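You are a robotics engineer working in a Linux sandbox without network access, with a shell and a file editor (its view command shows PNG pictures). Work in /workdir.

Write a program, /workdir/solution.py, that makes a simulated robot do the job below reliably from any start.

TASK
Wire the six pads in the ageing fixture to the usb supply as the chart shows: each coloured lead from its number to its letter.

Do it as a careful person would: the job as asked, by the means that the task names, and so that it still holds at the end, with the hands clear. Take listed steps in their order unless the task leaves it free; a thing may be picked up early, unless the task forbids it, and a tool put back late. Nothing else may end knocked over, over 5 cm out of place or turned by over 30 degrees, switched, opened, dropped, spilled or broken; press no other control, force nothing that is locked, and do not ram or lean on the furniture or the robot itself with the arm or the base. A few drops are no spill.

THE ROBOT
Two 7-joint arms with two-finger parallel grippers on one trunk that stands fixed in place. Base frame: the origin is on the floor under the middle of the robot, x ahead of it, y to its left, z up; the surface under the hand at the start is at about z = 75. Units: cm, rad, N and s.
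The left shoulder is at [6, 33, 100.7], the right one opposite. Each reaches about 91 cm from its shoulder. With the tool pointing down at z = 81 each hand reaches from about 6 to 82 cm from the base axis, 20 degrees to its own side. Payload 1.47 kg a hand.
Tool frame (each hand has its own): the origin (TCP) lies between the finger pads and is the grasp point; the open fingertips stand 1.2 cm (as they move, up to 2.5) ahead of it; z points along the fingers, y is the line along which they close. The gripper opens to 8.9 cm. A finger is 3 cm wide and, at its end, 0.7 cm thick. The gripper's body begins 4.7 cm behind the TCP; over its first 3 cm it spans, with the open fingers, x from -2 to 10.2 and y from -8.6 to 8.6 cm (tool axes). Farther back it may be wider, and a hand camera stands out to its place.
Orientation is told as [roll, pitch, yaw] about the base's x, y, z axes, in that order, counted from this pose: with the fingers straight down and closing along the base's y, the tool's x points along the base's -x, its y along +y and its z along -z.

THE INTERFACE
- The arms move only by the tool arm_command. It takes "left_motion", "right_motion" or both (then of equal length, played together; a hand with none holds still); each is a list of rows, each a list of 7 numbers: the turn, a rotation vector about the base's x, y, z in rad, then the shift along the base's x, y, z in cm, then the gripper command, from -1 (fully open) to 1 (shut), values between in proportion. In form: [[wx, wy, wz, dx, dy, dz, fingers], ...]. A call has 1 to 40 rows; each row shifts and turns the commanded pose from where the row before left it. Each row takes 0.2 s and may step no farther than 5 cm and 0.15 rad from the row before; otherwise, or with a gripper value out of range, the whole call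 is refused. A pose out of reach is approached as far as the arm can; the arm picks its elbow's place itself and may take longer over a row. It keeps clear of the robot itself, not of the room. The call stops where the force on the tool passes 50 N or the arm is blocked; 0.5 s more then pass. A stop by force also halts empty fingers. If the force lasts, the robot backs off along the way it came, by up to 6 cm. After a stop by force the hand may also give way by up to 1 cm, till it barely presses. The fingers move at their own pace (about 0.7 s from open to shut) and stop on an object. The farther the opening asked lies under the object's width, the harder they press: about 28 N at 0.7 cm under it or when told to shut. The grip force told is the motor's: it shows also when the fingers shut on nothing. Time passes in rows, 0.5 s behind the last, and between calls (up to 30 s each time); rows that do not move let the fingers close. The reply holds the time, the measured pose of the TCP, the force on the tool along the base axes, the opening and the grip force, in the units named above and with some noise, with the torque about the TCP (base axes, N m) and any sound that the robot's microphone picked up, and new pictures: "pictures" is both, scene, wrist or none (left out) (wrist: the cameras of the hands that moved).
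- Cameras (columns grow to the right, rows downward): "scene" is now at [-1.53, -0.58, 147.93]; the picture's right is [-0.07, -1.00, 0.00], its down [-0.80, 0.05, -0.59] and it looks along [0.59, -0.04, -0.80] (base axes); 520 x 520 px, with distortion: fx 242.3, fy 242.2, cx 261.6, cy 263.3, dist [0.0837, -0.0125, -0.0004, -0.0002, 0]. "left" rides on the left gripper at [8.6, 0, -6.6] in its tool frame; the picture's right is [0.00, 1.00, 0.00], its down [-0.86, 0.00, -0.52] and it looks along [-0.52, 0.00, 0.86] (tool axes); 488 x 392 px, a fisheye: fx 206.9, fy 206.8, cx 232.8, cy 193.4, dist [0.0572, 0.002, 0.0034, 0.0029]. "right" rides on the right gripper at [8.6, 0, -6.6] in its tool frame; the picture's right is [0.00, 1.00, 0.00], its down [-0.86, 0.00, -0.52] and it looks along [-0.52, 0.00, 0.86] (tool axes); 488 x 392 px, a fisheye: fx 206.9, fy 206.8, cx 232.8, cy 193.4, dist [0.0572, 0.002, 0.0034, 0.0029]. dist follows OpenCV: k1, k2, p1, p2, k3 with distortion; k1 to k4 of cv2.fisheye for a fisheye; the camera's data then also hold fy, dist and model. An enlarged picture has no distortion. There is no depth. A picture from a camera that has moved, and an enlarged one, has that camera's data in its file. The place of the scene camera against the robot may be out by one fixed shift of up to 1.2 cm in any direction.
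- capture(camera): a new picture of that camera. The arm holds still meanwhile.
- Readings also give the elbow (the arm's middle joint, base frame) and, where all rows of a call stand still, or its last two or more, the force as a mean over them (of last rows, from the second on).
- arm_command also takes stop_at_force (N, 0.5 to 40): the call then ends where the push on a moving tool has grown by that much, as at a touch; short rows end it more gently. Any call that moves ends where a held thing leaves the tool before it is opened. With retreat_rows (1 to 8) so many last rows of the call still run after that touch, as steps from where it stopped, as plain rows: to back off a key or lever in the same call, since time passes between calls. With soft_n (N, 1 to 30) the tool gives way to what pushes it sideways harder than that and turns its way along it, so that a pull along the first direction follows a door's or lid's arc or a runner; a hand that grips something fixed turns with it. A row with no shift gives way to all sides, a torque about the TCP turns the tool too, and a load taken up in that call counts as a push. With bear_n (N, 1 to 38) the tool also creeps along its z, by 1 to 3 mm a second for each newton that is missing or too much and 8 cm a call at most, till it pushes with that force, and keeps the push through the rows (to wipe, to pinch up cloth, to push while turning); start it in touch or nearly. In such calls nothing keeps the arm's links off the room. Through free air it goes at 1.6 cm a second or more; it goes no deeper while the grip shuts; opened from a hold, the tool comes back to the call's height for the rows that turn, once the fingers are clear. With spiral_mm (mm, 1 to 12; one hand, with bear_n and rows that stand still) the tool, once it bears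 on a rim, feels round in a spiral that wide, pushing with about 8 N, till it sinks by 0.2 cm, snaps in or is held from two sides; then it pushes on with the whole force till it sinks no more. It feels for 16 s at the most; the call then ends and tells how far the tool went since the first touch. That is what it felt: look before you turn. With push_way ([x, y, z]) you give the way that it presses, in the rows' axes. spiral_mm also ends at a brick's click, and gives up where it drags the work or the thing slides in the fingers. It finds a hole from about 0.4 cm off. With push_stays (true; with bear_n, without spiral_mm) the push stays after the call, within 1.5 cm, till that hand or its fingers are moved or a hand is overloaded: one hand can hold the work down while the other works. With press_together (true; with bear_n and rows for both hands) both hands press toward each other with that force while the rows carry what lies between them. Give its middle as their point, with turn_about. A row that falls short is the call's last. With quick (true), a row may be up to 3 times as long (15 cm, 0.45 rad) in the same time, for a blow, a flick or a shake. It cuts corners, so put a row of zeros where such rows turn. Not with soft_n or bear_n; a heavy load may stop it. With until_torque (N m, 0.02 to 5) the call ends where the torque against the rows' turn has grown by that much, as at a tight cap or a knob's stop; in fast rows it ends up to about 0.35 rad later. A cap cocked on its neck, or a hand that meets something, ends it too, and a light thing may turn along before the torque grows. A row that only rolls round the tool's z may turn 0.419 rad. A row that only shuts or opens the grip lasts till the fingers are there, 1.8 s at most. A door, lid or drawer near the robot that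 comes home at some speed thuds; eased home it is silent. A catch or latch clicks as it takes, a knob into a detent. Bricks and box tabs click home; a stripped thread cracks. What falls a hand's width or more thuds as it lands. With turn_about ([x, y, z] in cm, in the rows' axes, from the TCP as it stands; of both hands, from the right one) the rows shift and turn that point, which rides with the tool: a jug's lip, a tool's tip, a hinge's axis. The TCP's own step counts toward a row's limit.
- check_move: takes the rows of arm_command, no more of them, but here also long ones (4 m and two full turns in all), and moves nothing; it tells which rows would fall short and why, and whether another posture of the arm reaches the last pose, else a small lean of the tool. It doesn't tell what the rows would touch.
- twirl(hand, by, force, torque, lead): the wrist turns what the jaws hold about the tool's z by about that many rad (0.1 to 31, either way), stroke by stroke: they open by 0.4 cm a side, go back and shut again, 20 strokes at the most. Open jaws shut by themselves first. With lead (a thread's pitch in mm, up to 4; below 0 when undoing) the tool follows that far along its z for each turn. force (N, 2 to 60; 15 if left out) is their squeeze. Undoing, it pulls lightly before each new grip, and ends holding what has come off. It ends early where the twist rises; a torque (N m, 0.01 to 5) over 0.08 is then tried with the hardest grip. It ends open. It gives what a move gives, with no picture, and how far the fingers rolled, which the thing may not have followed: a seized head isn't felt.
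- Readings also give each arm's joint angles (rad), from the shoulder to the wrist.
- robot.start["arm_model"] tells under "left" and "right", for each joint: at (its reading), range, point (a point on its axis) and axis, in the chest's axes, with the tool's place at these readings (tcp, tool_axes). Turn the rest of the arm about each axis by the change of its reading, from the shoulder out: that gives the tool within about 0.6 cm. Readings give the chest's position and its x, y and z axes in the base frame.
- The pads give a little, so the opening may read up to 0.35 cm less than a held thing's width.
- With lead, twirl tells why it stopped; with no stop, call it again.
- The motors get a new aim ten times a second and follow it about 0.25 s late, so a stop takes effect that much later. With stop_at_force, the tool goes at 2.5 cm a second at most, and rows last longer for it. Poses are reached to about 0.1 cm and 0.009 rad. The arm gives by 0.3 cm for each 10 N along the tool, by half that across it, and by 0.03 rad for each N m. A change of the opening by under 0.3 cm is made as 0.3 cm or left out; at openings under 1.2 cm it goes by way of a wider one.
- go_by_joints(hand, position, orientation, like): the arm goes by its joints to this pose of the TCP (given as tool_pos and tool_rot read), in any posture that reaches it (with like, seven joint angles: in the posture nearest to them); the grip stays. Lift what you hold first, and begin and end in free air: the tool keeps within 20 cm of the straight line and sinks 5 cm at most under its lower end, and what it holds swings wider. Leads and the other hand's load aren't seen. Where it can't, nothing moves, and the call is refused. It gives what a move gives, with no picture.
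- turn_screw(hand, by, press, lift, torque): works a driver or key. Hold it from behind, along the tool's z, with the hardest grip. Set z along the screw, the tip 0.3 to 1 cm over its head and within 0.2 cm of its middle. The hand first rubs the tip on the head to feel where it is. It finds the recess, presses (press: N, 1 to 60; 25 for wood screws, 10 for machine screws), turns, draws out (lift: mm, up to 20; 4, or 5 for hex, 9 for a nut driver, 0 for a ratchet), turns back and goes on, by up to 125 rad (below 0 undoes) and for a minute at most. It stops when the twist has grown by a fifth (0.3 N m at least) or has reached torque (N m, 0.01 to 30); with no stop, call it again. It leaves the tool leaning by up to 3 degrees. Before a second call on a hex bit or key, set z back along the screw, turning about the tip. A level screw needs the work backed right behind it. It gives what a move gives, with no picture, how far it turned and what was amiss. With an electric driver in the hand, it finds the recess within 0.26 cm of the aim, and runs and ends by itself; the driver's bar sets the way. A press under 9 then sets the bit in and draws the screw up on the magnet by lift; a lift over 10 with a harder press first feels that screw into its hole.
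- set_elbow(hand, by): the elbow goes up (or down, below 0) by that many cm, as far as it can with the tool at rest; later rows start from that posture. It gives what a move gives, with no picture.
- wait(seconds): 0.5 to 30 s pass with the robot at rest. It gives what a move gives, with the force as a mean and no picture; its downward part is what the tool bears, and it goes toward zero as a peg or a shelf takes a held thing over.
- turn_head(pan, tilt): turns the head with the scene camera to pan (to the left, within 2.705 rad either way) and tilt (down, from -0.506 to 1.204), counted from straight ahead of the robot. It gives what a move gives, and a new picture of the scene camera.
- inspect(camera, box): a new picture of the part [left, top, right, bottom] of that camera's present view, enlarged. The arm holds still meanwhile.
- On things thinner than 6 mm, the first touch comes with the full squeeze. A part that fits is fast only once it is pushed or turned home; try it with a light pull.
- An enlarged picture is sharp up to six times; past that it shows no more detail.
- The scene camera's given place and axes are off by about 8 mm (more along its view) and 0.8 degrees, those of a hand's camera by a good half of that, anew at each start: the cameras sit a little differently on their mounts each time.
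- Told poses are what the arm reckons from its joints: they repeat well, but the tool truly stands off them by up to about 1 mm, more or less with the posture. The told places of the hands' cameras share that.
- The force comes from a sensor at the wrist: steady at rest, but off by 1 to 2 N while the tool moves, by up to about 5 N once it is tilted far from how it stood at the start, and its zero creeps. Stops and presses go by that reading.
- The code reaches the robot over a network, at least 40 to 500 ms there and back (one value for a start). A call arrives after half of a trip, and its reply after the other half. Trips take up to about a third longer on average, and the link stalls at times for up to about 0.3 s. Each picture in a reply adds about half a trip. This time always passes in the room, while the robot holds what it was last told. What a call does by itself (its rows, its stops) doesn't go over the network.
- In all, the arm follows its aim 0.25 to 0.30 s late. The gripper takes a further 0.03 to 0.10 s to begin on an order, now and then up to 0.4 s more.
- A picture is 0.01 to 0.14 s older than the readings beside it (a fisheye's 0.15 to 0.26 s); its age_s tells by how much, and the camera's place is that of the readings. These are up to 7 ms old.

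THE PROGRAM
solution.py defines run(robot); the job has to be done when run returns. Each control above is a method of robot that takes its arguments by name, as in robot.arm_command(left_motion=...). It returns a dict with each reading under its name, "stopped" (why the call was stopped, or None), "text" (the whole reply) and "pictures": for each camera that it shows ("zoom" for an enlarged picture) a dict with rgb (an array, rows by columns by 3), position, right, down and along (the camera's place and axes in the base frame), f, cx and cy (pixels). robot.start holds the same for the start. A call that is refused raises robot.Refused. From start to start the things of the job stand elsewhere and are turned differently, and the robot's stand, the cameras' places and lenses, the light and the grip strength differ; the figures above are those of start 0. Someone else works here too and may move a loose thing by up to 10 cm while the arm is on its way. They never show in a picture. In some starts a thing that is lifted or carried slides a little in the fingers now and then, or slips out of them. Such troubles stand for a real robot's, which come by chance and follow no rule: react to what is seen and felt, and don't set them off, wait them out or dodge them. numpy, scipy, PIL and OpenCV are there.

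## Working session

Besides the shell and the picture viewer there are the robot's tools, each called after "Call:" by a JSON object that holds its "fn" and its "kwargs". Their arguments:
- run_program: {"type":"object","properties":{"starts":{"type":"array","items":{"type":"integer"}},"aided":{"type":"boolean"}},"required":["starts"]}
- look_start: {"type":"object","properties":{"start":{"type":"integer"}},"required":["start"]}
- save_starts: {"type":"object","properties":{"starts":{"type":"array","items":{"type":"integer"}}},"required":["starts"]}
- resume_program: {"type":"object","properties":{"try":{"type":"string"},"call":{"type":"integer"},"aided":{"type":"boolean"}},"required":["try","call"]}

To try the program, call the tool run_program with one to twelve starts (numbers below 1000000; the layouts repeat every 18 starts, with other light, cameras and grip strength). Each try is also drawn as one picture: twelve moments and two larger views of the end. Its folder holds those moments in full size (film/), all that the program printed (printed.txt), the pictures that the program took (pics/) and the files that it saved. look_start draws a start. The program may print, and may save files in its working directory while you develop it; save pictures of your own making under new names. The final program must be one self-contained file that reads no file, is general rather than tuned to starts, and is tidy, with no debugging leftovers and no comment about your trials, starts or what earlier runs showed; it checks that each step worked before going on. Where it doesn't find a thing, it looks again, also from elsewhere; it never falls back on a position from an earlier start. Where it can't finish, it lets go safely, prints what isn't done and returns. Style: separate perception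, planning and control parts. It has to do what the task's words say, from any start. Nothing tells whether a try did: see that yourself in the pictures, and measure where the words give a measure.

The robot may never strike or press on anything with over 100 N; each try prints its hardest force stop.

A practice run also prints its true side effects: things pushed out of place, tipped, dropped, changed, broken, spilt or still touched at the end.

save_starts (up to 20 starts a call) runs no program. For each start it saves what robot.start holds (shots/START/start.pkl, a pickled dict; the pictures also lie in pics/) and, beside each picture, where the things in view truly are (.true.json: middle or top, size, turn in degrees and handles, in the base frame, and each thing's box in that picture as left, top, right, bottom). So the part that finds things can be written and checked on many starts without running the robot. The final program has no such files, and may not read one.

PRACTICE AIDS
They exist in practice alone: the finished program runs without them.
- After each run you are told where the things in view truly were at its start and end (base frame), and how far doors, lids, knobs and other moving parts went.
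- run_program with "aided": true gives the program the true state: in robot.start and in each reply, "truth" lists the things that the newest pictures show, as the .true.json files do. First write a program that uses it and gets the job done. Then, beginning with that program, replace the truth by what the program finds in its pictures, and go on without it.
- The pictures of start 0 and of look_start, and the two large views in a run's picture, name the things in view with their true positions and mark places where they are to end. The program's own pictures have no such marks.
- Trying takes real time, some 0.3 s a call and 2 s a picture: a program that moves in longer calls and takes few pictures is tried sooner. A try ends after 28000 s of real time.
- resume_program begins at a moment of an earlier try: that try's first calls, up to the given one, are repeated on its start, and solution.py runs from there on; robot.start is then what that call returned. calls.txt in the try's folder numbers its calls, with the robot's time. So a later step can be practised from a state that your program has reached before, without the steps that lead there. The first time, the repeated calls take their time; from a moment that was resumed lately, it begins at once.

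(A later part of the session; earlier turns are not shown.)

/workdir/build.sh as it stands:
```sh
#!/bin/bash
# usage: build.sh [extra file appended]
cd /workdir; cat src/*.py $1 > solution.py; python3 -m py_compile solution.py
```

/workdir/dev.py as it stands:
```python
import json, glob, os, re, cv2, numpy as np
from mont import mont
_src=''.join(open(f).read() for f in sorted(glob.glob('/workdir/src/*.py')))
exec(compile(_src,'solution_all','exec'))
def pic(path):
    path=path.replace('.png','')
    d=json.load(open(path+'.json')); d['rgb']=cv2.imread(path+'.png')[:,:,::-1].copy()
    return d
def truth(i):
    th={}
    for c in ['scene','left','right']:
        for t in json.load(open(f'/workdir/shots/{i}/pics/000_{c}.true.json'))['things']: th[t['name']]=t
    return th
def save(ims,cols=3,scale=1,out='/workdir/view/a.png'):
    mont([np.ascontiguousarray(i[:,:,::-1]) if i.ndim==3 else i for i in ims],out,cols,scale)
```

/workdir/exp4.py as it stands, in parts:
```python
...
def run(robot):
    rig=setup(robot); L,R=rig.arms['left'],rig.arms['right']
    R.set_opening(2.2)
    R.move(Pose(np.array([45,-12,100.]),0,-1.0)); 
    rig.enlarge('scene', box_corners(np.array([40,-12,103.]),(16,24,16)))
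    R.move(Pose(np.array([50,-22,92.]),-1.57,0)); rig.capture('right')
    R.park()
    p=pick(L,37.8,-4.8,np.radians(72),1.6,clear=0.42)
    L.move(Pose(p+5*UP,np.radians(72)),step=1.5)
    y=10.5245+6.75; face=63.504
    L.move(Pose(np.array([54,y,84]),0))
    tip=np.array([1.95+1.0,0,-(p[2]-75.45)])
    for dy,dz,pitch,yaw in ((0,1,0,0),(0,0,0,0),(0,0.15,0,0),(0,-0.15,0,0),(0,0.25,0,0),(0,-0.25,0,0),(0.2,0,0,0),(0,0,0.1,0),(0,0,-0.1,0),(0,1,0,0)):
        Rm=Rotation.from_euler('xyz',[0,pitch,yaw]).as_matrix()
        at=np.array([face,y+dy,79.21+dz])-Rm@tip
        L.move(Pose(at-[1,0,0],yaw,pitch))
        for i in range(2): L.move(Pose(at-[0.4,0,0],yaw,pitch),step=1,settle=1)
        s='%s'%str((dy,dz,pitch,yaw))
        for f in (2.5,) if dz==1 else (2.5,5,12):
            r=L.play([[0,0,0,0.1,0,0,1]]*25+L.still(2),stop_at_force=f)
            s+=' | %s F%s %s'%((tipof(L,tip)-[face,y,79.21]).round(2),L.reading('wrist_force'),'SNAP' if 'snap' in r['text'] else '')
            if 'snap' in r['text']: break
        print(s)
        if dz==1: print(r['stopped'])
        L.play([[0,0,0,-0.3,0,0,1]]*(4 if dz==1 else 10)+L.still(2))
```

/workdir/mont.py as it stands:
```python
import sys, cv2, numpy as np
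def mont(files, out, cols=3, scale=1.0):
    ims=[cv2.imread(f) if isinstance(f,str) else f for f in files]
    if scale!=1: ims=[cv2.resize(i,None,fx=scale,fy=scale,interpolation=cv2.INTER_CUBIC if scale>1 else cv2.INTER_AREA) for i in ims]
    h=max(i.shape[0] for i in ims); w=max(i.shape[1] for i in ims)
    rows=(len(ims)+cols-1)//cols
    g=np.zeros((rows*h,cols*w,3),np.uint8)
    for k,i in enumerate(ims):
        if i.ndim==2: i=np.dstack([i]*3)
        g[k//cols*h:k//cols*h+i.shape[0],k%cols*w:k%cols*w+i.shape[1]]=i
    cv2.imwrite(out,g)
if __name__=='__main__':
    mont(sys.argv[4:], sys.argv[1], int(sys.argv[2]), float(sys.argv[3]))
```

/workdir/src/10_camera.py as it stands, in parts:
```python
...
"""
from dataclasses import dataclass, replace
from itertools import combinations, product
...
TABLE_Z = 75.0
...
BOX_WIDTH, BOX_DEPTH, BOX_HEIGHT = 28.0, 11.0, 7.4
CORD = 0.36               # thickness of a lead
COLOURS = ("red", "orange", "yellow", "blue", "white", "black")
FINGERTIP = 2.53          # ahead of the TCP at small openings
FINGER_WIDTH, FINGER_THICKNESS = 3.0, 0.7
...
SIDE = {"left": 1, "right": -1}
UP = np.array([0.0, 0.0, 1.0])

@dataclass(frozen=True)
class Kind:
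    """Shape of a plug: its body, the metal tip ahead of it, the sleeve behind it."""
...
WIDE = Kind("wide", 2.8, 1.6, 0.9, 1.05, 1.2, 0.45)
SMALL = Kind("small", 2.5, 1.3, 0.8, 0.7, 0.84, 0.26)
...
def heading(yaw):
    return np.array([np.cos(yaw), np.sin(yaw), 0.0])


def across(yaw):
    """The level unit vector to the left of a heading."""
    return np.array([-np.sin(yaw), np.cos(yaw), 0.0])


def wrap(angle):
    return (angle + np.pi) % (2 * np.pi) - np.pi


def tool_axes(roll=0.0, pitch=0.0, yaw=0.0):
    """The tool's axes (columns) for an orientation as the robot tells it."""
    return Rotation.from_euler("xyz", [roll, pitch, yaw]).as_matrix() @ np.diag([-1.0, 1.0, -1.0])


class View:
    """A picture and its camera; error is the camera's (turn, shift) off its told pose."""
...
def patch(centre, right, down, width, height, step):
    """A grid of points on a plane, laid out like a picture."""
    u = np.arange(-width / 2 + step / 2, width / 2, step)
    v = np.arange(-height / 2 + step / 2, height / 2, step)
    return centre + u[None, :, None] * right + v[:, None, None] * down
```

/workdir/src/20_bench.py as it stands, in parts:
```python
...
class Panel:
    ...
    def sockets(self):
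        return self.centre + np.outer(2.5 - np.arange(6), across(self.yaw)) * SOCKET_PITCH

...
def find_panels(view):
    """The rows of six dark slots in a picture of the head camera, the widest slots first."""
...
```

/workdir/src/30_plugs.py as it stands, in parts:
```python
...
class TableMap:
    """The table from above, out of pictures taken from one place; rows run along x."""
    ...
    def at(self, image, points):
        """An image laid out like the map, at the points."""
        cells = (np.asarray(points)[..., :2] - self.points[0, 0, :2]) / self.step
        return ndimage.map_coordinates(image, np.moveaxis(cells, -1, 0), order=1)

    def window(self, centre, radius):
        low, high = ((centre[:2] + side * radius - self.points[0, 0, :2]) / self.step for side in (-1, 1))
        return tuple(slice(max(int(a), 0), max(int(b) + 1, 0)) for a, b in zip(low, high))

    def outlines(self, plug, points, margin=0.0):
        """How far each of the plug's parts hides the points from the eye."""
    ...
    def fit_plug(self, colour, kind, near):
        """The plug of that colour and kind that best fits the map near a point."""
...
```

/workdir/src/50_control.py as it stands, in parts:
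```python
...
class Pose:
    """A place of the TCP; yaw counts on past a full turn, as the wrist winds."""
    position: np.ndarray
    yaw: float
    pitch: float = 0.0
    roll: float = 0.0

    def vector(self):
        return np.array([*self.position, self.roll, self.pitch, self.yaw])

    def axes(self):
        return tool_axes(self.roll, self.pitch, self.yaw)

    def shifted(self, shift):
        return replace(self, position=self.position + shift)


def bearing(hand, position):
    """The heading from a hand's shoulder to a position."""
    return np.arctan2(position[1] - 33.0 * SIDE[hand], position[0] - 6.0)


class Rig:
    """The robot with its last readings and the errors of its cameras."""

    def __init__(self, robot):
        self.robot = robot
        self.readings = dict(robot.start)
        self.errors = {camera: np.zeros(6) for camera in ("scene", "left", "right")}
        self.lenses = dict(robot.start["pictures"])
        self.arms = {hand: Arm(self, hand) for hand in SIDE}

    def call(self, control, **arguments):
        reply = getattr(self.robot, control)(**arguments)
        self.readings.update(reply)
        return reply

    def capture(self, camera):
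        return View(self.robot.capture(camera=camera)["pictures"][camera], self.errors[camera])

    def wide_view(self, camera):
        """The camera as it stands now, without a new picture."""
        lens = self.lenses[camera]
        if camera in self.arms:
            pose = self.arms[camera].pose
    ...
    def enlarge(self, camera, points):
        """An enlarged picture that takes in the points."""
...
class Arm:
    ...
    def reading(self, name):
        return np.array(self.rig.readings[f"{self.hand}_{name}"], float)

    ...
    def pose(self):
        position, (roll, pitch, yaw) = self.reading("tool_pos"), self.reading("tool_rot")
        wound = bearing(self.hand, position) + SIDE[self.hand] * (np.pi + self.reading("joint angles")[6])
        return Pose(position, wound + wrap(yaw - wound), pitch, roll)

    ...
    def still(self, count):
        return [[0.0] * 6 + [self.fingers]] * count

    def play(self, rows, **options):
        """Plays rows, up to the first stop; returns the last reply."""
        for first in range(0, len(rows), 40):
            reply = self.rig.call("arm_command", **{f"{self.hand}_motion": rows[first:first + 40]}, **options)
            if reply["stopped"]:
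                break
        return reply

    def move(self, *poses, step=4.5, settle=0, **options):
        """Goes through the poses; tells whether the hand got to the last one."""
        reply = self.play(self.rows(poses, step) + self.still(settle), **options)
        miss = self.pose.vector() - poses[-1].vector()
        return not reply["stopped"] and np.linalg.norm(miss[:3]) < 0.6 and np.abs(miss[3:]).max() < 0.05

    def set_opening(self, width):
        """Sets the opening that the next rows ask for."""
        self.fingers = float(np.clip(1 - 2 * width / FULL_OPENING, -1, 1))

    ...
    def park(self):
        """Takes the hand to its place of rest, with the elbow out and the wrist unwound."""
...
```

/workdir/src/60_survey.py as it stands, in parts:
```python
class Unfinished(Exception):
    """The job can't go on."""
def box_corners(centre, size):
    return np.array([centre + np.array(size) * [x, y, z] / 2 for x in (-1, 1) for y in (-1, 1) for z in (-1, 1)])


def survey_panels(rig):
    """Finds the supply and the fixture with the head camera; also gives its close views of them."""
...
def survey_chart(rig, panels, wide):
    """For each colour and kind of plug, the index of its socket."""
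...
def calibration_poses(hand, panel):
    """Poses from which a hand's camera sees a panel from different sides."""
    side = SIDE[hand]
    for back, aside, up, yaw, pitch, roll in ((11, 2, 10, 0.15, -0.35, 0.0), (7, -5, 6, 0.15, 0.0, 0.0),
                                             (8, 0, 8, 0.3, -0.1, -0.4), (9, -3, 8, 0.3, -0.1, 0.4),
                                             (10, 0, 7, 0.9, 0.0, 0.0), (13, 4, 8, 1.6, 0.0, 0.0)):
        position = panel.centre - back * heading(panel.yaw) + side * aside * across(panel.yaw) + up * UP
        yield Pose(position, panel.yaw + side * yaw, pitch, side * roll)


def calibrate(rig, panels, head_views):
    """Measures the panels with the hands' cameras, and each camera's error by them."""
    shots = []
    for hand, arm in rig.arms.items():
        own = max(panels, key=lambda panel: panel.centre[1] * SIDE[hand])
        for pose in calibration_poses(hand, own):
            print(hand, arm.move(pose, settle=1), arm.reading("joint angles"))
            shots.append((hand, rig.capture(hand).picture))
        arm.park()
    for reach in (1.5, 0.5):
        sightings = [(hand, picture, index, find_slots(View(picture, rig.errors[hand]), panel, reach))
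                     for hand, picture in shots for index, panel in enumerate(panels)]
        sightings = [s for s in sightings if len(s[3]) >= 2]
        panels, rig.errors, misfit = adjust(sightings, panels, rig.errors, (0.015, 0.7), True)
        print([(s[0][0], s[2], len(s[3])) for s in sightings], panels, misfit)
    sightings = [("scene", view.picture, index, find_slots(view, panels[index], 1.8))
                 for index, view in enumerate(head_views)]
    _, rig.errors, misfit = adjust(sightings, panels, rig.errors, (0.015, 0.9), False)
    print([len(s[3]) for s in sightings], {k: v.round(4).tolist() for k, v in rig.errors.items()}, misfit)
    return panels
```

```bash
cd /workdir
cat >> src/30_plugs.py <<'EOF'

    def trace_cord(self, plug, length=12.0):
        """Points along the plug's cord, half a cm apart, each with the heading toward the plug."""
        share = cv2.GaussianBlur(self.shares[plug.colour], (0, 0), 0.12 / self.step)
        point = plug.centre - (plug.kind.length / 2 + plug.kind.sleeve) * heading(plug.yaw)
        yaw, turns, path = plug.yaw, np.linspace(-0.5, 0.5, 21), []
        for _ in range(int(2 * length)):
            ways = np.array([heading(yaw + turn) for turn in turns])
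            support = self.at(share, point - ways[:, None] * np.linspace(0.3, 1.5, 7)[:, None]).mean(1)
            best = np.argmax(support - 0.1 * np.abs(turns))
            if support[best] < 0.35:
                break
            point, yaw = point - 0.5 * ways[best], yaw + turns[best]
            path.append((point, yaw))
        return path


class Surroundings:
    """What lies on and round a plug and would be in the fingers' way."""

    def __init__(self, table, plug):
        self.table, self.plug = table, plug
        self.cord = table.trace_cord(plug)
        where = table.window(plug.centre, 17.0)
        points = table.points[where]
        own = sum(table.outlines(plug, points, 0.2))
        for point, _ in self.cord:
            near = table.window(point, 1.0)
            own[tuple(slice(a.start - b.start, a.stop - b.start) for a, b in zip(near, where))] += (
                np.linalg.norm(table.points[near][..., :2] - point[:2], axis=-1) < 0.45)
        self.clutter = np.float32(1 - table.shares["mat"])
        self.clutter[where] *= own < 0.5
        disc = cv2.getStructuringElement(cv2.MORPH_ELLIPSE, (int(0.75 / table.step) | 1,) * 2)
        self.bulk = cv2.morphologyEx(self.clutter, cv2.MORPH_OPEN, disc)
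        self.cover = np.zeros_like(self.clutter)
        body = table.outlines(plug, points, -0.2)[0]
        self.cover[where] = body * sum(table.shares[name][where] for name in COLOURS if name != plug.colour)

    def areas(self, centre, yaw, length, width):
        """The cm^2 of cords, of thicker things, and of cords on top of the plug, in a rectangle."""
        points = patch(centre, heading(yaw), across(yaw), length, width, 0.1)
        return [0.01 * self.table.at(layer, points).sum() for layer in (self.clutter, self.bulk, self.cover)]
EOF
cat > src/40_plan.py <<'EOF'
# =============================================================================
# Planning
# =============================================================================

REACH = (30.0, 70.0)       # of the wrist from the shoulder, seen from above
LEAD_SPAN = 40.0           # how far a plug may be laid from its seated twin
CARRY_Z = 84.8
OVERHANG = 0.45            # of a plug's body past the fingers, in the best grip


@dataclass(frozen=True)
class Pose:
    """A place of the TCP; yaw counts on past a full turn, as the wrist winds."""
    position: np.ndarray
    yaw: float
    pitch: float = 0.0
    roll: float = 0.0

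    def vector(self):
        return np.array([*self.position, self.roll, self.pitch, self.yaw])

    def axes(self):
        return tool_axes(self.roll, self.pitch, self.yaw)

    def shifted(self, shift):
        return replace(self, position=self.position + shift)

    def withdrawn(self, distance):
        return self.shifted(-distance * self.axes()[:, 2])


@dataclass
class Grip:
    """A way to take hold of a lead; a direct grip is fit for pushing the plug home."""
    plug: Plug
    hand: str
    pose: Pose
    width: float
    direct: bool
    escape: np.ndarray
    cost: float


def bearing(hand, position):
    """The heading from a hand's shoulder to a position."""
    return np.arctan2(position[1] - 33.0 * SIDE[hand], position[0] - 6.0)


def wound(hand, position, yaw):
    """The yaw, give or take full turns, that lies in the wrist's range."""
    first = bearing(hand, position) - 0.15 * SIDE[hand]
    return first + SIDE[hand] * (SIDE[hand] * (yaw - first) % (2 * np.pi))


def in_reach(hand, pose):
    wrist = pose.withdrawn(25.0).position
    return REACH[0] < np.hypot(wrist[0] - 6.0, wrist[1] - 33.0 * SIDE[hand]) < REACH[1]


def gripper_hull():
    """Points on the nearly shut gripper and its camera, in the tool frame."""
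    heights = np.arange(0, 14, 0.35)
    widths = np.interp(heights, [0, 1.8, 1.9, 4.5, 6.5, 6.9], [1.75, 1.75, 2.25, 2.65, 3.9, 5.5])
    return np.array([(x, side * min(width, 3.0 if x > 3 else width), FINGERTIP - height)
                     for height, width in zip(heights, widths) for side in (-1, 0, 1)
                     for x in ((-1.5, 1.5) if height < 7.2 else (-2.0, 2.5, 6.0, 10.2))])


HULL = gripper_hull()


def is_clear(pose, panels, margin=0.25):
    """Whether the gripper keeps off the boxes and off what stands behind their faces."""
    points = pose.position + HULL @ pose.axes().T
    for panel in panels:
        low = points[:, 2] < TABLE_Z + BOX_HEIGHT + margin
        behind = (points - panel.centre) @ heading(panel.yaw) > 3.0
        if np.any((panel.distance(points) < margin) & (low | behind)):
            return False
    return True


def socket_pose(panel, index):
    """About where the TCP stands when a plug goes into a socket."""
    return Pose(panel.sockets()[index] - 1.5 * heading(panel.yaw) + 2.3 * UP, panel.yaw)


def holding_pose(hand, point, yaw, width, lean, height):
    """The pose that has the point between the fingertips, the lower one at a height over the table."""
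    axis = tool_axes(lean, 0.0, yaw)[:, 2]
    z = TABLE_Z + height + FINGERTIP * np.cos(lean) + (width / 2 + 1.0) * abs(np.sin(lean))
    position = point + axis * (z - point[2]) / axis[2]
    return Pose(position, wound(hand, position, yaw), 0.0, lean)


def holds(around):
    """The places along a lead where it may be gripped: (point, yaw, width, overhang, cost)."""
    plug, kind = around.plug, around.plug.kind
    for overhang in (OVERHANG, 0.8, 1.15, 1.5, 1.85, -0.1, -0.7, -1.3, -1.9):
        point = plug.centre + (kind.length / 2 - overhang - FINGER_WIDTH / 2) * heading(plug.yaw) + 0.2 * UP
        cords, bulk, cover = around.areas(point, plug.yaw, FINGER_WIDTH + 0.4, kind.width + 2.3)
        yield point, plug.yaw, kind.width, overhang, abs(overhang - OVERHANG) + cords + 10 * bulk + 20 * cover
    for (front, _), (point, _), (back, _) in zip(around.cord[1:], around.cord[3:], around.cord[5:]):
        yaw = np.arctan2(*(front - back)[1::-1])
        cords, bulk, _ = around.areas(point, yaw, FINGER_WIDTH + 0.4, CORD + 2.5)
        overhang = np.linalg.norm(point - plug.centre)
        yield point, yaw, CORD, overhang, 1 + 0.2 * overhang + 4 * cords + 10 * bulk


def plan_grip(around, hands, panels, target, failures):
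    """The best grip on a plug that is bound for the target pose, or None."""
    plug, grips = around.plug, []
    littered = around.areas(plug.centre, plug.yaw, plug.kind.length + 2.6, plug.kind.width + 2.3)[0] > 0.15
    for (point, yaw, width, overhang, cost), hand, flip in product(holds(around), hands, (0.0, np.pi)):
        on_body = width > CORD
        for lean in (0.0, 0.09, -0.09, 0.17, -0.17, 0.25, -0.25) if on_body else (0.0,):
            height = max((0.42 if littered else 0.2) - 1.5 * abs(lean), 0.05) if on_body else 0.0
            pose = holding_pose(hand, point, yaw + flip, width, lean, height)
            if in_reach(hand, pose) and is_clear(pose, panels):
                break
        else:
            continue
        direct = not flip and OVERHANG <= overhang <= plug.kind.length - 1.3 and in_reach(hand, target)
        escape = (-1 if overhang > 0 else 1) * (2.5 if on_body else 6.0) * littered * heading(plug.yaw)
        if not (in_reach(hand, pose.shifted(escape)) and is_clear(pose.shifted(escape), panels)):
            escape = np.zeros(3)
        tried = sum(np.linalg.norm(failed.position - pose.position) < 1.0 for failed in failures)
        cost += 5 * (not direct) + 0.5 * bool(flip) + 4 * abs(lean) + 0.1 * abs(pose.yaw) + 4 * tried
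        grips.append(Grip(plug, hand, pose, width, direct, escape, cost))
    return min(grips, key=lambda grip: grip.cost, default=None)


def look_pose(grip, panels):
    """A pose from which the hand's camera looks steeply down on the plug."""
    centre = grip.plug.centre * [1, 1, 0] + (TABLE_Z + 11.8) * UP
    for ahead, back in ((4, 0), (2, 0), (0, 0), (2, 3), (0, 3), (0, 6)):
        pose = Pose(centre + ahead * heading(grip.pose.yaw) - back * heading(panels[0].yaw), grip.pose.yaw)
        if in_reach(grip.hand, pose) and is_clear(pose, panels, 0.8):
            return pose
    return grip.pose.withdrawn(9.0)


def plan_laying(grip, table, panels, target, anchor):
    """The pose that lays the gripped plug on a free spot from which it can go to its socket."""
    plug, options = grip.plug, []
    clutter = cv2.GaussianBlur(np.float32(1 - table.shares["mat"]), (0, 0), 0.6 / table.step)
    footprint = patch(-0.7 * heading(plug.yaw), heading(plug.yaw), across(plug.yaw), 8.0, 5.0, 0.5)
    inside = ndimage.distance_transform_edt(np.pad(table.table, 1))[1:-1, 1:-1] * table.step
    for spot in patch(plug.centre, heading(0.0), across(0.0), 61, 61, 1.0).reshape(-1, 3):
        shift = spot - plug.centre
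        pose = Pose(grip.pose.position + shift, grip.pose.yaw)
        pose = replace(pose, yaw=wound(grip.hand, pose.position, pose.yaw))
        regrip = Pose(spot + 2.3 * UP, plug.yaw)
        if (np.linalg.norm(shift) < 4 or table.at(inside, spot[None])[0] < 7 or not in_reach(grip.hand, pose)
                or anchor is not None and np.linalg.norm(spot - anchor) > LEAD_SPAN
                or not any(in_reach(hand, target) and all(in_reach(hand, regrip.shifted([0, y, 0])) for y in (-4, 4))
                           for hand in SIDE)):
            continue
        cost = (30 * table.at(clutter, spot + footprint).mean() + 0.1 * np.linalg.norm(shift)
                + 0.05 * np.linalg.norm(spot - target.position) + abs(pose.yaw - grip.pose.yaw))
        options.append((cost, pose))
    return next((pose for _, pose in sorted(options, key=lambda option: option[0]) if is_clear(pose, panels, 1.0)),
                grip.pose)


def carry_path(start, goal, panel):
    """Poses at carrying height from start to over the goal; the turn is made well off the boxes."""
    forward = heading(panel.yaw)

    def raised(pose, distance):
        position = pose.position * [1, 1, 0] + CARRY_Z * UP
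        return Pose(position - max((position - panel.centre) @ forward + distance, 0) * forward, pose.yaw)

    distance = 11.0 if abs(start.yaw - goal.yaw) > 2.2 else 7.0
    return [raised(start, distance), raised(goal, distance), raised(goal, 0.0)]


EOF
python3 - <<'EOF'
import re
s=open('src/50_control.py').read()
a=s.index('@dataclass(frozen=True)\nclass Pose'); b=s.index('class Rig:')
s=s[:a]+s[b:]
s=s.replace('''        wound = bearing(self.hand, position) + SIDE[self.hand] * (np.pi + self.reading("joint angles")[6])
        return Pose(position, wound + wrap(yaw - wound), pitch, roll)''','''        about = bearing(self.hand, position) + SIDE[self.hand] * (np.pi + self.reading("joint angles")[6])
        return Pose(position, about + wrap(yaw - about), pitch, roll)''')
s=s.replace('''        self.readings.update(reply)
        return reply
''','''        self.readings.update(reply)
        self.sounds += re.findall(r"heard: (.*)", reply["text"])
        return reply

    def heard(self, sound):
        """Whether that sound came since it was last asked about."""
        others = [other for other in self.sounds if sound not in other]
        came, self.sounds = len(others) < len(self.sounds), others
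        return came
''')
s=s.replace('''        self.lenses = dict''','''        self.sounds = []
        self.lenses = dict''')
s=s.replace('''    def set_opening(self, width):''','''    def settle(self, pose):
        """Goes to a pose close by, as exactly as the arm can."""
        for _ in range(4):
            self.move(pose, step=1.0, settle=1)
            if np.abs(self.pose.position - pose.position).max() < 0.05:
                break

    def feel(self, way, force, step=0.1):
        """Creeps along a way till the push has grown by the force; tells whether it did."""
        count = int(np.linalg.norm(way) / step) + 1
        rows = [[0.0, 0.0, 0.0, *(way / count).tolist(), self.fingers]] * count
        return bool(self.play(rows + self.still(1), stop_at_force=force)["stopped"])

    @property
    def opening(self):
        return float(self.reading("gripper_width"))

    def set_opening(self, width):''')
open('src/50_control.py','w').write(s)
s=open('src/10_camera.py').read()
s=s.replace('from dataclasses import','import re\nfrom dataclasses import')
open('src/10_camera.py','w').write(s)
EOF
cat > src/70_job.py <<'EOF'
class Job:
    """Wires the leads one plug at a time, looking at the table anew before each."""

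    SEARCH = ((0, 0), (0, -0.25), (0, 0.25), (0.17, 0), (-0.17, 0), (0, -0.5), (0, 0.5),
              (0.17, -0.3), (-0.17, -0.3), (0.17, 0.3), (-0.17, 0.3))

    def __init__(self, rig, panels, wiring):
        self.rig, self.panels, self.wiring = rig, panels, wiring
        self.seated = set()
        self.failures = []

    def socket(self, colour, kind):
        return self.panels[kind is SMALL], self.wiring[colour, kind]

    def loose_kinds(self, colour):
        return [kind for kind in (WIDE, SMALL) if (colour, kind) not in self.seated]

    def overview(self):
        middle = (self.panels[0].centre + self.panels[1].centre) / 2 * [1, 1, 0] + [-17, 0, TABLE_Z]
        views = [self.rig.enlarge("scene", box_corners(middle + [0, y, 0], (38, 48, 0))) for y in (-23, 23)]
        return TableMap(views, self.panels, middle, (42, 110), 0.08)

    def plan(self, table, plug, hands):
        target = socket_pose(*self.socket(plug.colour, plug.kind))
        return plan_grip(Surroundings(table, plug), hands, self.panels, target, self.failures)

    def choose(self, table):
        """The grip to go for next: an easy one, near the boxes, on a lead that is half done."""
        plugs = [plug for colour in COLOURS if self.loose_kinds(colour)
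                 for plug in table.plugs(colour, self.loose_kinds(colour))]
        grips = filter(None, (self.plan(table, plug, SIDE) for plug in plugs))
        return min(grips, default=None, key=lambda grip: (
            grip.cost + 0.25 * min(panel.distance(grip.plug.centre) for panel in self.panels)
            + 3 * len(self.loose_kinds(grip.plug.colour))))

    def look_closely(self, arm, grip):
        """The grip, planned anew from the hand's own picture; None if the plug isn't there."""
        arm.set_opening(grip.width + 0.7)
        pose = look_pose(grip, self.panels)
        if not arm.move(replace(pose, position=pose.position - [4, 0, -3]), pose, settle=1):
            return None
        near = grip.plug.centre
        view = self.rig.enlarge(arm.hand, box_corners(near - 2 * heading(grip.plug.yaw), (13, 13, 0)))
        table = TableMap([view], self.panels, near, (26, 26), 0.05)
        fits = [table.fit_plug(grip.plug.colour, kind, near) for kind in self.loose_kinds(grip.plug.colour)]
        plug = max(fits, key=lambda plug: plug.score)
        log('  close', [describe(p) for p in fits]) #DBG
        if plug.score < 0.5 * plug.kind.length * plug.kind.width:
            return None
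        return self.plan(table, plug, [arm.hand])

    def take(self, arm, grip):
        """Lowers the fingers round the lead and shuts them; tells whether they hold what they should."""
        arm.set_opening(max(grip.width + 0.7, 1.3))
        if not arm.move(grip.pose.withdrawn(6.0), grip.pose.withdrawn(3.0), step=3.0):
            return False
        arm.settle(grip.pose.withdrawn(1.3))
        arm.feel(grip.pose.position - arm.pose.position, 3.0, step=0.2)
        show(arm, '  down %.2f' % (arm.pose.position[2] - grip.pose.position[2])) #DBG
        if arm.pose.position[2] > grip.pose.position[2] + 0.3:
            return False
        arm.grip(0.0)
        show(arm, '  grip') #DBG
        return abs(arm.opening - grip.width) < 0.16

    def let_go(self, arm, width):
        arm.grip(max(width + 0.8, 1.3))
        arm.move(arm.pose.withdrawn(5.0), step=1.5)

    def carry(self, arm, poses, width):
        """Carries the held lead through the poses, giving way to a snag; tells whether it got there."""
        arrived = arm.move(*poses, step=0.5, stop_at_force=5.0)
        show(arm, '  carried') #DBG
        return arrived and abs(arm.opening - width) < 0.2

    def insert(self, arm, kind, tip, panel, index):
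        """Pushes the held plug home; tip is where its end is thought to be in the tool frame."""
        forward, axes = heading(panel.yaw), tool_axes(yaw=panel.yaw)
        slot = panel.sockets()[index]

        def depth():
            pose = arm.pose
            return (pose.position + pose.axes() @ tip - slot) @ forward

        def aimed(before, aside, up):
            return Pose(slot - before * forward + aside * across(panel.yaw) + up * UP - axes @ tip, panel.yaw)

        if not arm.move(aimed(1.2, 0, 1.0), step=0.5, stop_at_force=5.0) or not arm.feel(2.6 * forward, 2.5):
            return False
        slid = depth()
        log('  touch %.2f' % slid) #DBG
        tip = tip + [slid, 0, 0]
        if -tip[0] < FINGER_WIDTH / 2 + kind.tip_length or slid < -0.8:
            return False
        arm.move(arm.pose.shifted(-0.4 * forward))
        self.rig.heard("snap")
        for aside, up in self.SEARCH:
            arm.settle(aimed(0.3, aside, up))
            arm.feel((1.6 + kind.tip_length) * forward, 9.0)
            log('  probe', aside, up, (arm.pose.position + arm.pose.axes() @ tip - slot).round(2), arm.reading('wrist_force')) #DBG
            if depth() > 0.2:
                for force in (17.0, 24.0):
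                    arm.feel(2.5 * forward, force)
                    log('  push', (arm.pose.position + arm.pose.axes() @ tip - slot).round(2), arm.reading('wrist_force'), self.rig.sounds) #DBG
                    if self.rig.heard("snap"):
                        return True
                return False
            self.rig.enlarge(arm.hand, box_corners(slot - 1.5 * forward, (5, 3, 2))) #DBG
            arm.move(arm.pose.shifted(-0.4 * forward))
        return False

    def lay_down(self, arm, grip, table):
        """Lays the held plug on a free spot."""
        colour, kind = grip.plug.colour, grip.plug.kind
        panel, index = self.socket(colour, SMALL if kind is WIDE else WIDE)
        anchor = panel.sockets()[index] if len(self.loose_kinds(colour)) == 1 else None
        goal = plan_laying(grip, table, self.panels, socket_pose(*self.socket(colour, kind)), anchor)
        log('  lay', goal.vector().round(1)) #DBG
        if self.carry(arm, carry_path(arm.pose, goal, panel), grip.width):
            arm.move(goal.shifted(0.2 * UP), step=0.5, stop_at_force=3.0)

    def work(self, grip, table):
        """Takes a plug and seats it, or else moves it to where that will be easier."""
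        arm, planned = self.rig.arms[grip.hand], grip
        grip = self.look_closely(arm, planned)
        if grip is None:
            self.failures.append(planned.pose)
            return
        log('  grip', describe(grip)) #DBG
        self.failures.append(grip.pose)
        if self.take(arm, grip):
            plug, taken = grip.plug, arm.pose
            tip = (plug.centre - taken.position) @ taken.axes() * [1, 0, 1] - [plug.kind.length / 2 + plug.kind.tip_length, 0, 0]
            freed = taken.shifted(grip.escape).withdrawn(0.4 * np.linalg.norm(grip.escape))
            panel, index = self.socket(plug.colour, plug.kind)
            if self.carry(arm, [freed, freed.withdrawn(CARRY_Z - freed.position[2])], grip.width):
                over = Pose(panel.sockets()[index] - (1.2 - tip[0]) * heading(panel.yaw), panel.yaw)
                if (grip.direct and self.carry(arm, carry_path(arm.pose, over, panel), grip.width)
                        and self.insert(arm, plug.kind, tip, panel, index)):
                    self.seated.add((plug.colour, plug.kind))
                elif arm.opening > 0.2:
                    arm.move(arm.pose.shifted(-2.5 * grip.direct * heading(panel.yaw)), step=0.4)
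                    self.lay_down(arm, grip, table)
        self.let_go(arm, grip.width)

    def run(self):
        for _ in range(40):
            if len(self.seated) == len(self.wiring):
                break
            table = self.overview()
            grip = self.choose(table)
            if grip is None:
                raise Unfinished("no plug to take")
            log('%.0f' % self.rig.readings['time'], len(self.seated), describe(grip), self.rig.sounds) #DBG
            self.work(grip, table)
            self.rig.arms[grip.hand].park()
        self.overview() #DBG


def run(robot):
    rig = Rig(robot)
    for arm in rig.arms.values():
        arm.park()
    panels, wide = survey_panels(rig)
    wiring, views = survey_chart(rig, panels, wide)
    panels = calibrate(rig, panels, views)
    job = Job(rig, panels, wiring)
    try:
        job.run()
    except Unfinished as trouble:
        print(trouble)
    finish(job) #DBG
EOF
cat > dbg.py <<'EOF'
_LOG=[]
def log(*a):
    _LOG.append(' '.join(str(x) for x in a)); open('log.txt','w').write('\n'.join(_LOG)+'\n')
def describe(g):
    if isinstance(g,Plug): return '%s %s (%.1f %.1f) %.0fdeg s%.2f'%(g.kind.name,g.colour,*g.centre[:2],np.degrees(g.yaw),g.score/g.kind.length/g.kind.width)
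    return describe(g.plug)+' | %s %s w%.1f off%.1f z%.2f yaw%.0f lean%.2f esc%.1f cost%.1f'%(g.hand[0],'direct' if g.direct else 'MOVE',g.width,(g.pose.position-g.plug.centre)@heading(g.plug.yaw),g.pose.position[2]-75-FINGERTIP,np.degrees(g.pose.yaw),g.pose.roll,np.linalg.norm(g.escape),g.cost)
def show(arm, tag=''):
    r=arm.rig.readings
    log(tag, '%.0fs'%r['time'], arm.pose.vector().round(2).tolist(), 'F', arm.reading('wrist_force').tolist(), 'w', arm.opening, arm.reading('grip_force'), (r['stopped'] or '')[:90])
def finish(job):
    print('seated',len(job.seated),'actions',sum(not l.startswith(' ') and '|' in l for l in _LOG),'probes',sum(l.startswith('  probe') for l in _LOG),'sounds',job.rig.sounds)
EOF
python3 - <<'EOF'
s=open('/workdir/src/60_survey.py').read()
s=s.replace('''            print(hand, arm.move(pose, settle=1), arm.reading("joint angles"))
''','''            arm.move(pose, settle=1)
''').replace('''        print([(s[0][0], s[2], len(s[3])) for s in sightings], panels, misfit)
''','''    log([len(s[3]) for s in sightings], panels, misfit) #DBG
''').replace('''    print([len(s[3]) for s in sightings], {k: v.round(4).tolist() for k, v in rig.errors.items()}, misfit)
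''','''    log([len(s[3]) for s in sightings], {k: v.round(4).tolist() for k, v in rig.errors.items()}, misfit) #DBG
''').replace("(8, 0, 8, 0.3, -0.1, -0.4)","(8, 0, 8, 0.5, -0.1, -0.4)")
open('/workdir/src/60_survey.py','w').write(s)
EOF
cat > t7.py <<'EOF'
from dev import *
import sys,time
exec(open('dbg.py').read())
for i in map(int,sys.argv[1:]):
    vs=[View(pic(z)) for z in sorted(glob.glob(f'survey/{i}/*zoom.png'))]
    ps=find_panels(vs[0]); mid=(ps[0].centre+ps[1].centre)/2
    m=TableMap(vs,ps,mid-[16,0,0],(40,90),0.08)
    wiring={(c,k):j for k,o in ((WIDE,'red yellow blue white black orange'),(SMALL,'yellow red white blue orange black')) for j,c in enumerate(o.split())}
    job=Job(None,ps,wiring); t=time.time()
    for c in COLOURS:
        for p in m.plugs(c,(WIDE,SMALL)):
            g=job.plan(m,p,SIDE); print(i,describe(g) if g else ('NONE',describe(p)))
            if g and not g.direct: print('    lay',plan_laying(g,m,ps,socket_pose(*job.socket(c,p.kind)),None).vector().round(1))
    print(time.time()-t)
EOF
python3 t7.py 7 3
```

```text
7 wide red (39.2 2.1) -99deg s1.38 | l direct w1.6 off-0.5 z0.20 yaw261 lean0.00 esc0.0 cost1.0
7 small red (43.2 1.2) -100deg s1.26 | r direct w1.3 off-0.7 z0.20 yaw-100 lean0.00 esc0.0 cost0.9
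7 wide orange (36.6 -9.1) 93deg s1.35 | l direct w1.6 off-0.5 z0.20 yaw93 lean0.00 esc0.0 cost0.7
7 small orange (40.3 -7.7) 86deg s1.47 | r direct w1.3 off-0.7 z0.20 yaw-274 lean0.00 esc0.0 cost1.1
7 wide yellow (25.7 -8.6) 95deg s1.43 | l direct w1.6 off-0.5 z0.20 yaw95 lean0.00 esc0.0 cost0.2
7 small yellow (29.7 -8.0) 95deg s1.47 | l direct w1.3 off-0.7 z0.20 yaw95 lean0.00 esc0.0 cost0.2
7 wide blue (44.4 -9.8) 71deg s1.25 | l direct w1.6 off-0.6 z0.20 yaw71 lean0.00 esc0.0 cost0.1
7 small blue (48.3 -11.0) 71deg s1.26 | l direct w1.3 off-0.7 z0.20 yaw71 lean-0.09 esc0.0 cost0.5
7 wide white (43.9 10.3) -64deg s1.36 | r direct w1.6 off-0.6 z0.42 yaw-64 lean0.00 esc2.5 cost0.6
7 small white (47.5 12.1) -64deg s1.10 | r MOVE w0.4 off-4.0 z0.00 yaw-61 lean0.00 esc6.0 cost6.9
    lay [33.6 11.6 77.5  0.   0.  -1.1]
7 wide black (27.1 15.6) -100deg s0.81 | r direct w1.6 off-0.6 z0.20 yaw-100 lean0.00 esc0.0 cost0.2
7 small black (30.6 13.7) -103deg s0.62 | r direct w1.3 off-0.7 z0.20 yaw-103 lean0.00 esc0.0 cost0.2
4.342903137207031
3 wide red (42.2 5.1) -54deg s1.34 | l direct w1.6 off-0.5 z0.20 yaw306 lean0.00 esc0.0 cost1.2
3 small red (45.6 7.3) -55deg s1.39 | r direct w1.3 off-0.7 z0.42 yaw-55 lean0.00 esc2.5 cost0.5
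3 wide orange (36.4 -7.9) 92deg s1.41 | l direct w1.6 off-0.5 z0.20 yaw92 lean0.00 esc0.0 cost0.3
3 small orange (40.5 -7.5) 93deg s1.45 | r direct w1.3 off-0.7 z0.20 yaw-267 lean0.00 esc0.0 cost0.6
3 wide yellow (33.4 -16.3) 110deg s1.52 | l direct w1.6 off-0.6 z0.42 yaw110 lean0.00 esc2.5 cost3.8
3 small yellow (37.1 -14.6) 110deg s1.51 | l direct w1.3 off-1.4 z0.42 yaw110 lean0.00 esc2.5 cost2.0
3 wide blue (51.6 -7.1) 101deg s1.37 | l direct w1.6 off-0.6 z0.20 yaw101 lean0.00 esc0.0 cost0.2
3 small blue (55.5 -6.0) 102deg s1.32 | r direct w1.3 off-0.7 z0.20 yaw-258 lean-0.09 esc0.0 cost0.8
3 wide white (52.6 7.1) -91deg s1.18 | r direct w1.6 off-0.6 z0.20 yaw-91 lean0.00 esc0.0 cost1.2
3 ('NONE', 'small white (56.6 6.7) -91deg s1.10')
3 wide black (34.7 15.8) -122deg s1.07 | r direct w1.6 off-0.5 z0.42 yaw-122 lean0.00 esc2.5 cost0.2
3 small black (38.2 13.5) -123deg s0.95 | r direct w1.3 off-0.7 z0.20 yaw-123 lean0.00 esc0.0 cost0.2
4.299405336380005
```

```bash
cd /workdir && ./build.sh dbg.py
```

```text
(no output)
```

Call:
{"fn": "run_program", "kwargs": {"starts": [0]}}

```text
start 0: the program ran to its end; ended at 3224 s after 1532 calls; force stops 0; side effects: none; picture: runs/014_start0/film.png
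truly, at the start (base frame, cm): red test lead middle [50.3, 7.9, 75.2]; wide red plug middle [52.2, -7.4, 75.4], turned -168.0 degrees; small red plug middle [56.3, -6.5, 75.4], turned -168.0 degrees; yellow test lead middle [35.0, -20.1, 75.2]; wide yellow plug middle [37.8, -4.8, 75.4], turned -18.0 degrees; small yellow plug middle [41.8, -6.1, 75.4], turned -18.0 degrees; blue test lead middle [57.2, -34.3, 75.2]; wide blue plug middle [54.6, -19.9, 75.4], turned 18.0 degrees; small blue plug middle [58.6, -18.6, 75.4], turned 18.0 degrees; white test lead middle [53.9, 22.0, 75.2]; wide white plug middle [54.0, 6.5, 75.4], turned -172.0 degrees; small white plug middle [58.2, 7.1, 75.4], turned -172.0 degrees; black test lead middle [37.7, 21.1, 75.2]; wide black plug middle [39.7, 5.7, 75.4], turned -165.0 degrees; small black plug middle [43.8, 6.8, 75.4], turned -165.0 degrees; orange test lead middle [40.1, -28.9, 75.2]
truly, at the end (base frame, cm): red test lead middle [54.8, 2.7, 76.5]; wide red plug middle [62.1, 21.6, 79.2], turned -87.0 degrees; small red plug middle [62.1, -15.7, 79.2], turned 88.0 degrees; yellow test lead middle [43.3, 5.1, 76.4]; wide yellow plug middle [62.1, 17.2, 79.2], turned -90.0 degrees; small yellow plug middle [47.6, -5.3, 75.7], turned -31.0 degrees; blue test lead middle [57.2, -34.3, 75.2]; wide blue plug middle [55.1, -19.8, 75.4], turned 16.0 degrees; small blue plug middle [58.6, -18.6, 75.4], turned 18.0 degrees; white test lead middle [55.5, -1.8, 75.6]; wide white plug middle [54.7, 5.5, 75.4], turned -172.0 degrees; small white plug middle [49.6, -22.3, 75.7], turned -153.0 degrees; black test lead middle [42.0, -0.7, 75.0]; wide black plug middle [28.9, -0.9, 66.1], turned -115.0 degrees; small black plug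 middle [51.4, 10.6, 75.7], turned -121.0 degrees; orange test lead middle [48.8, -25.7, 75.3]
seated 3 actions 40 probes 170 sounds []
```

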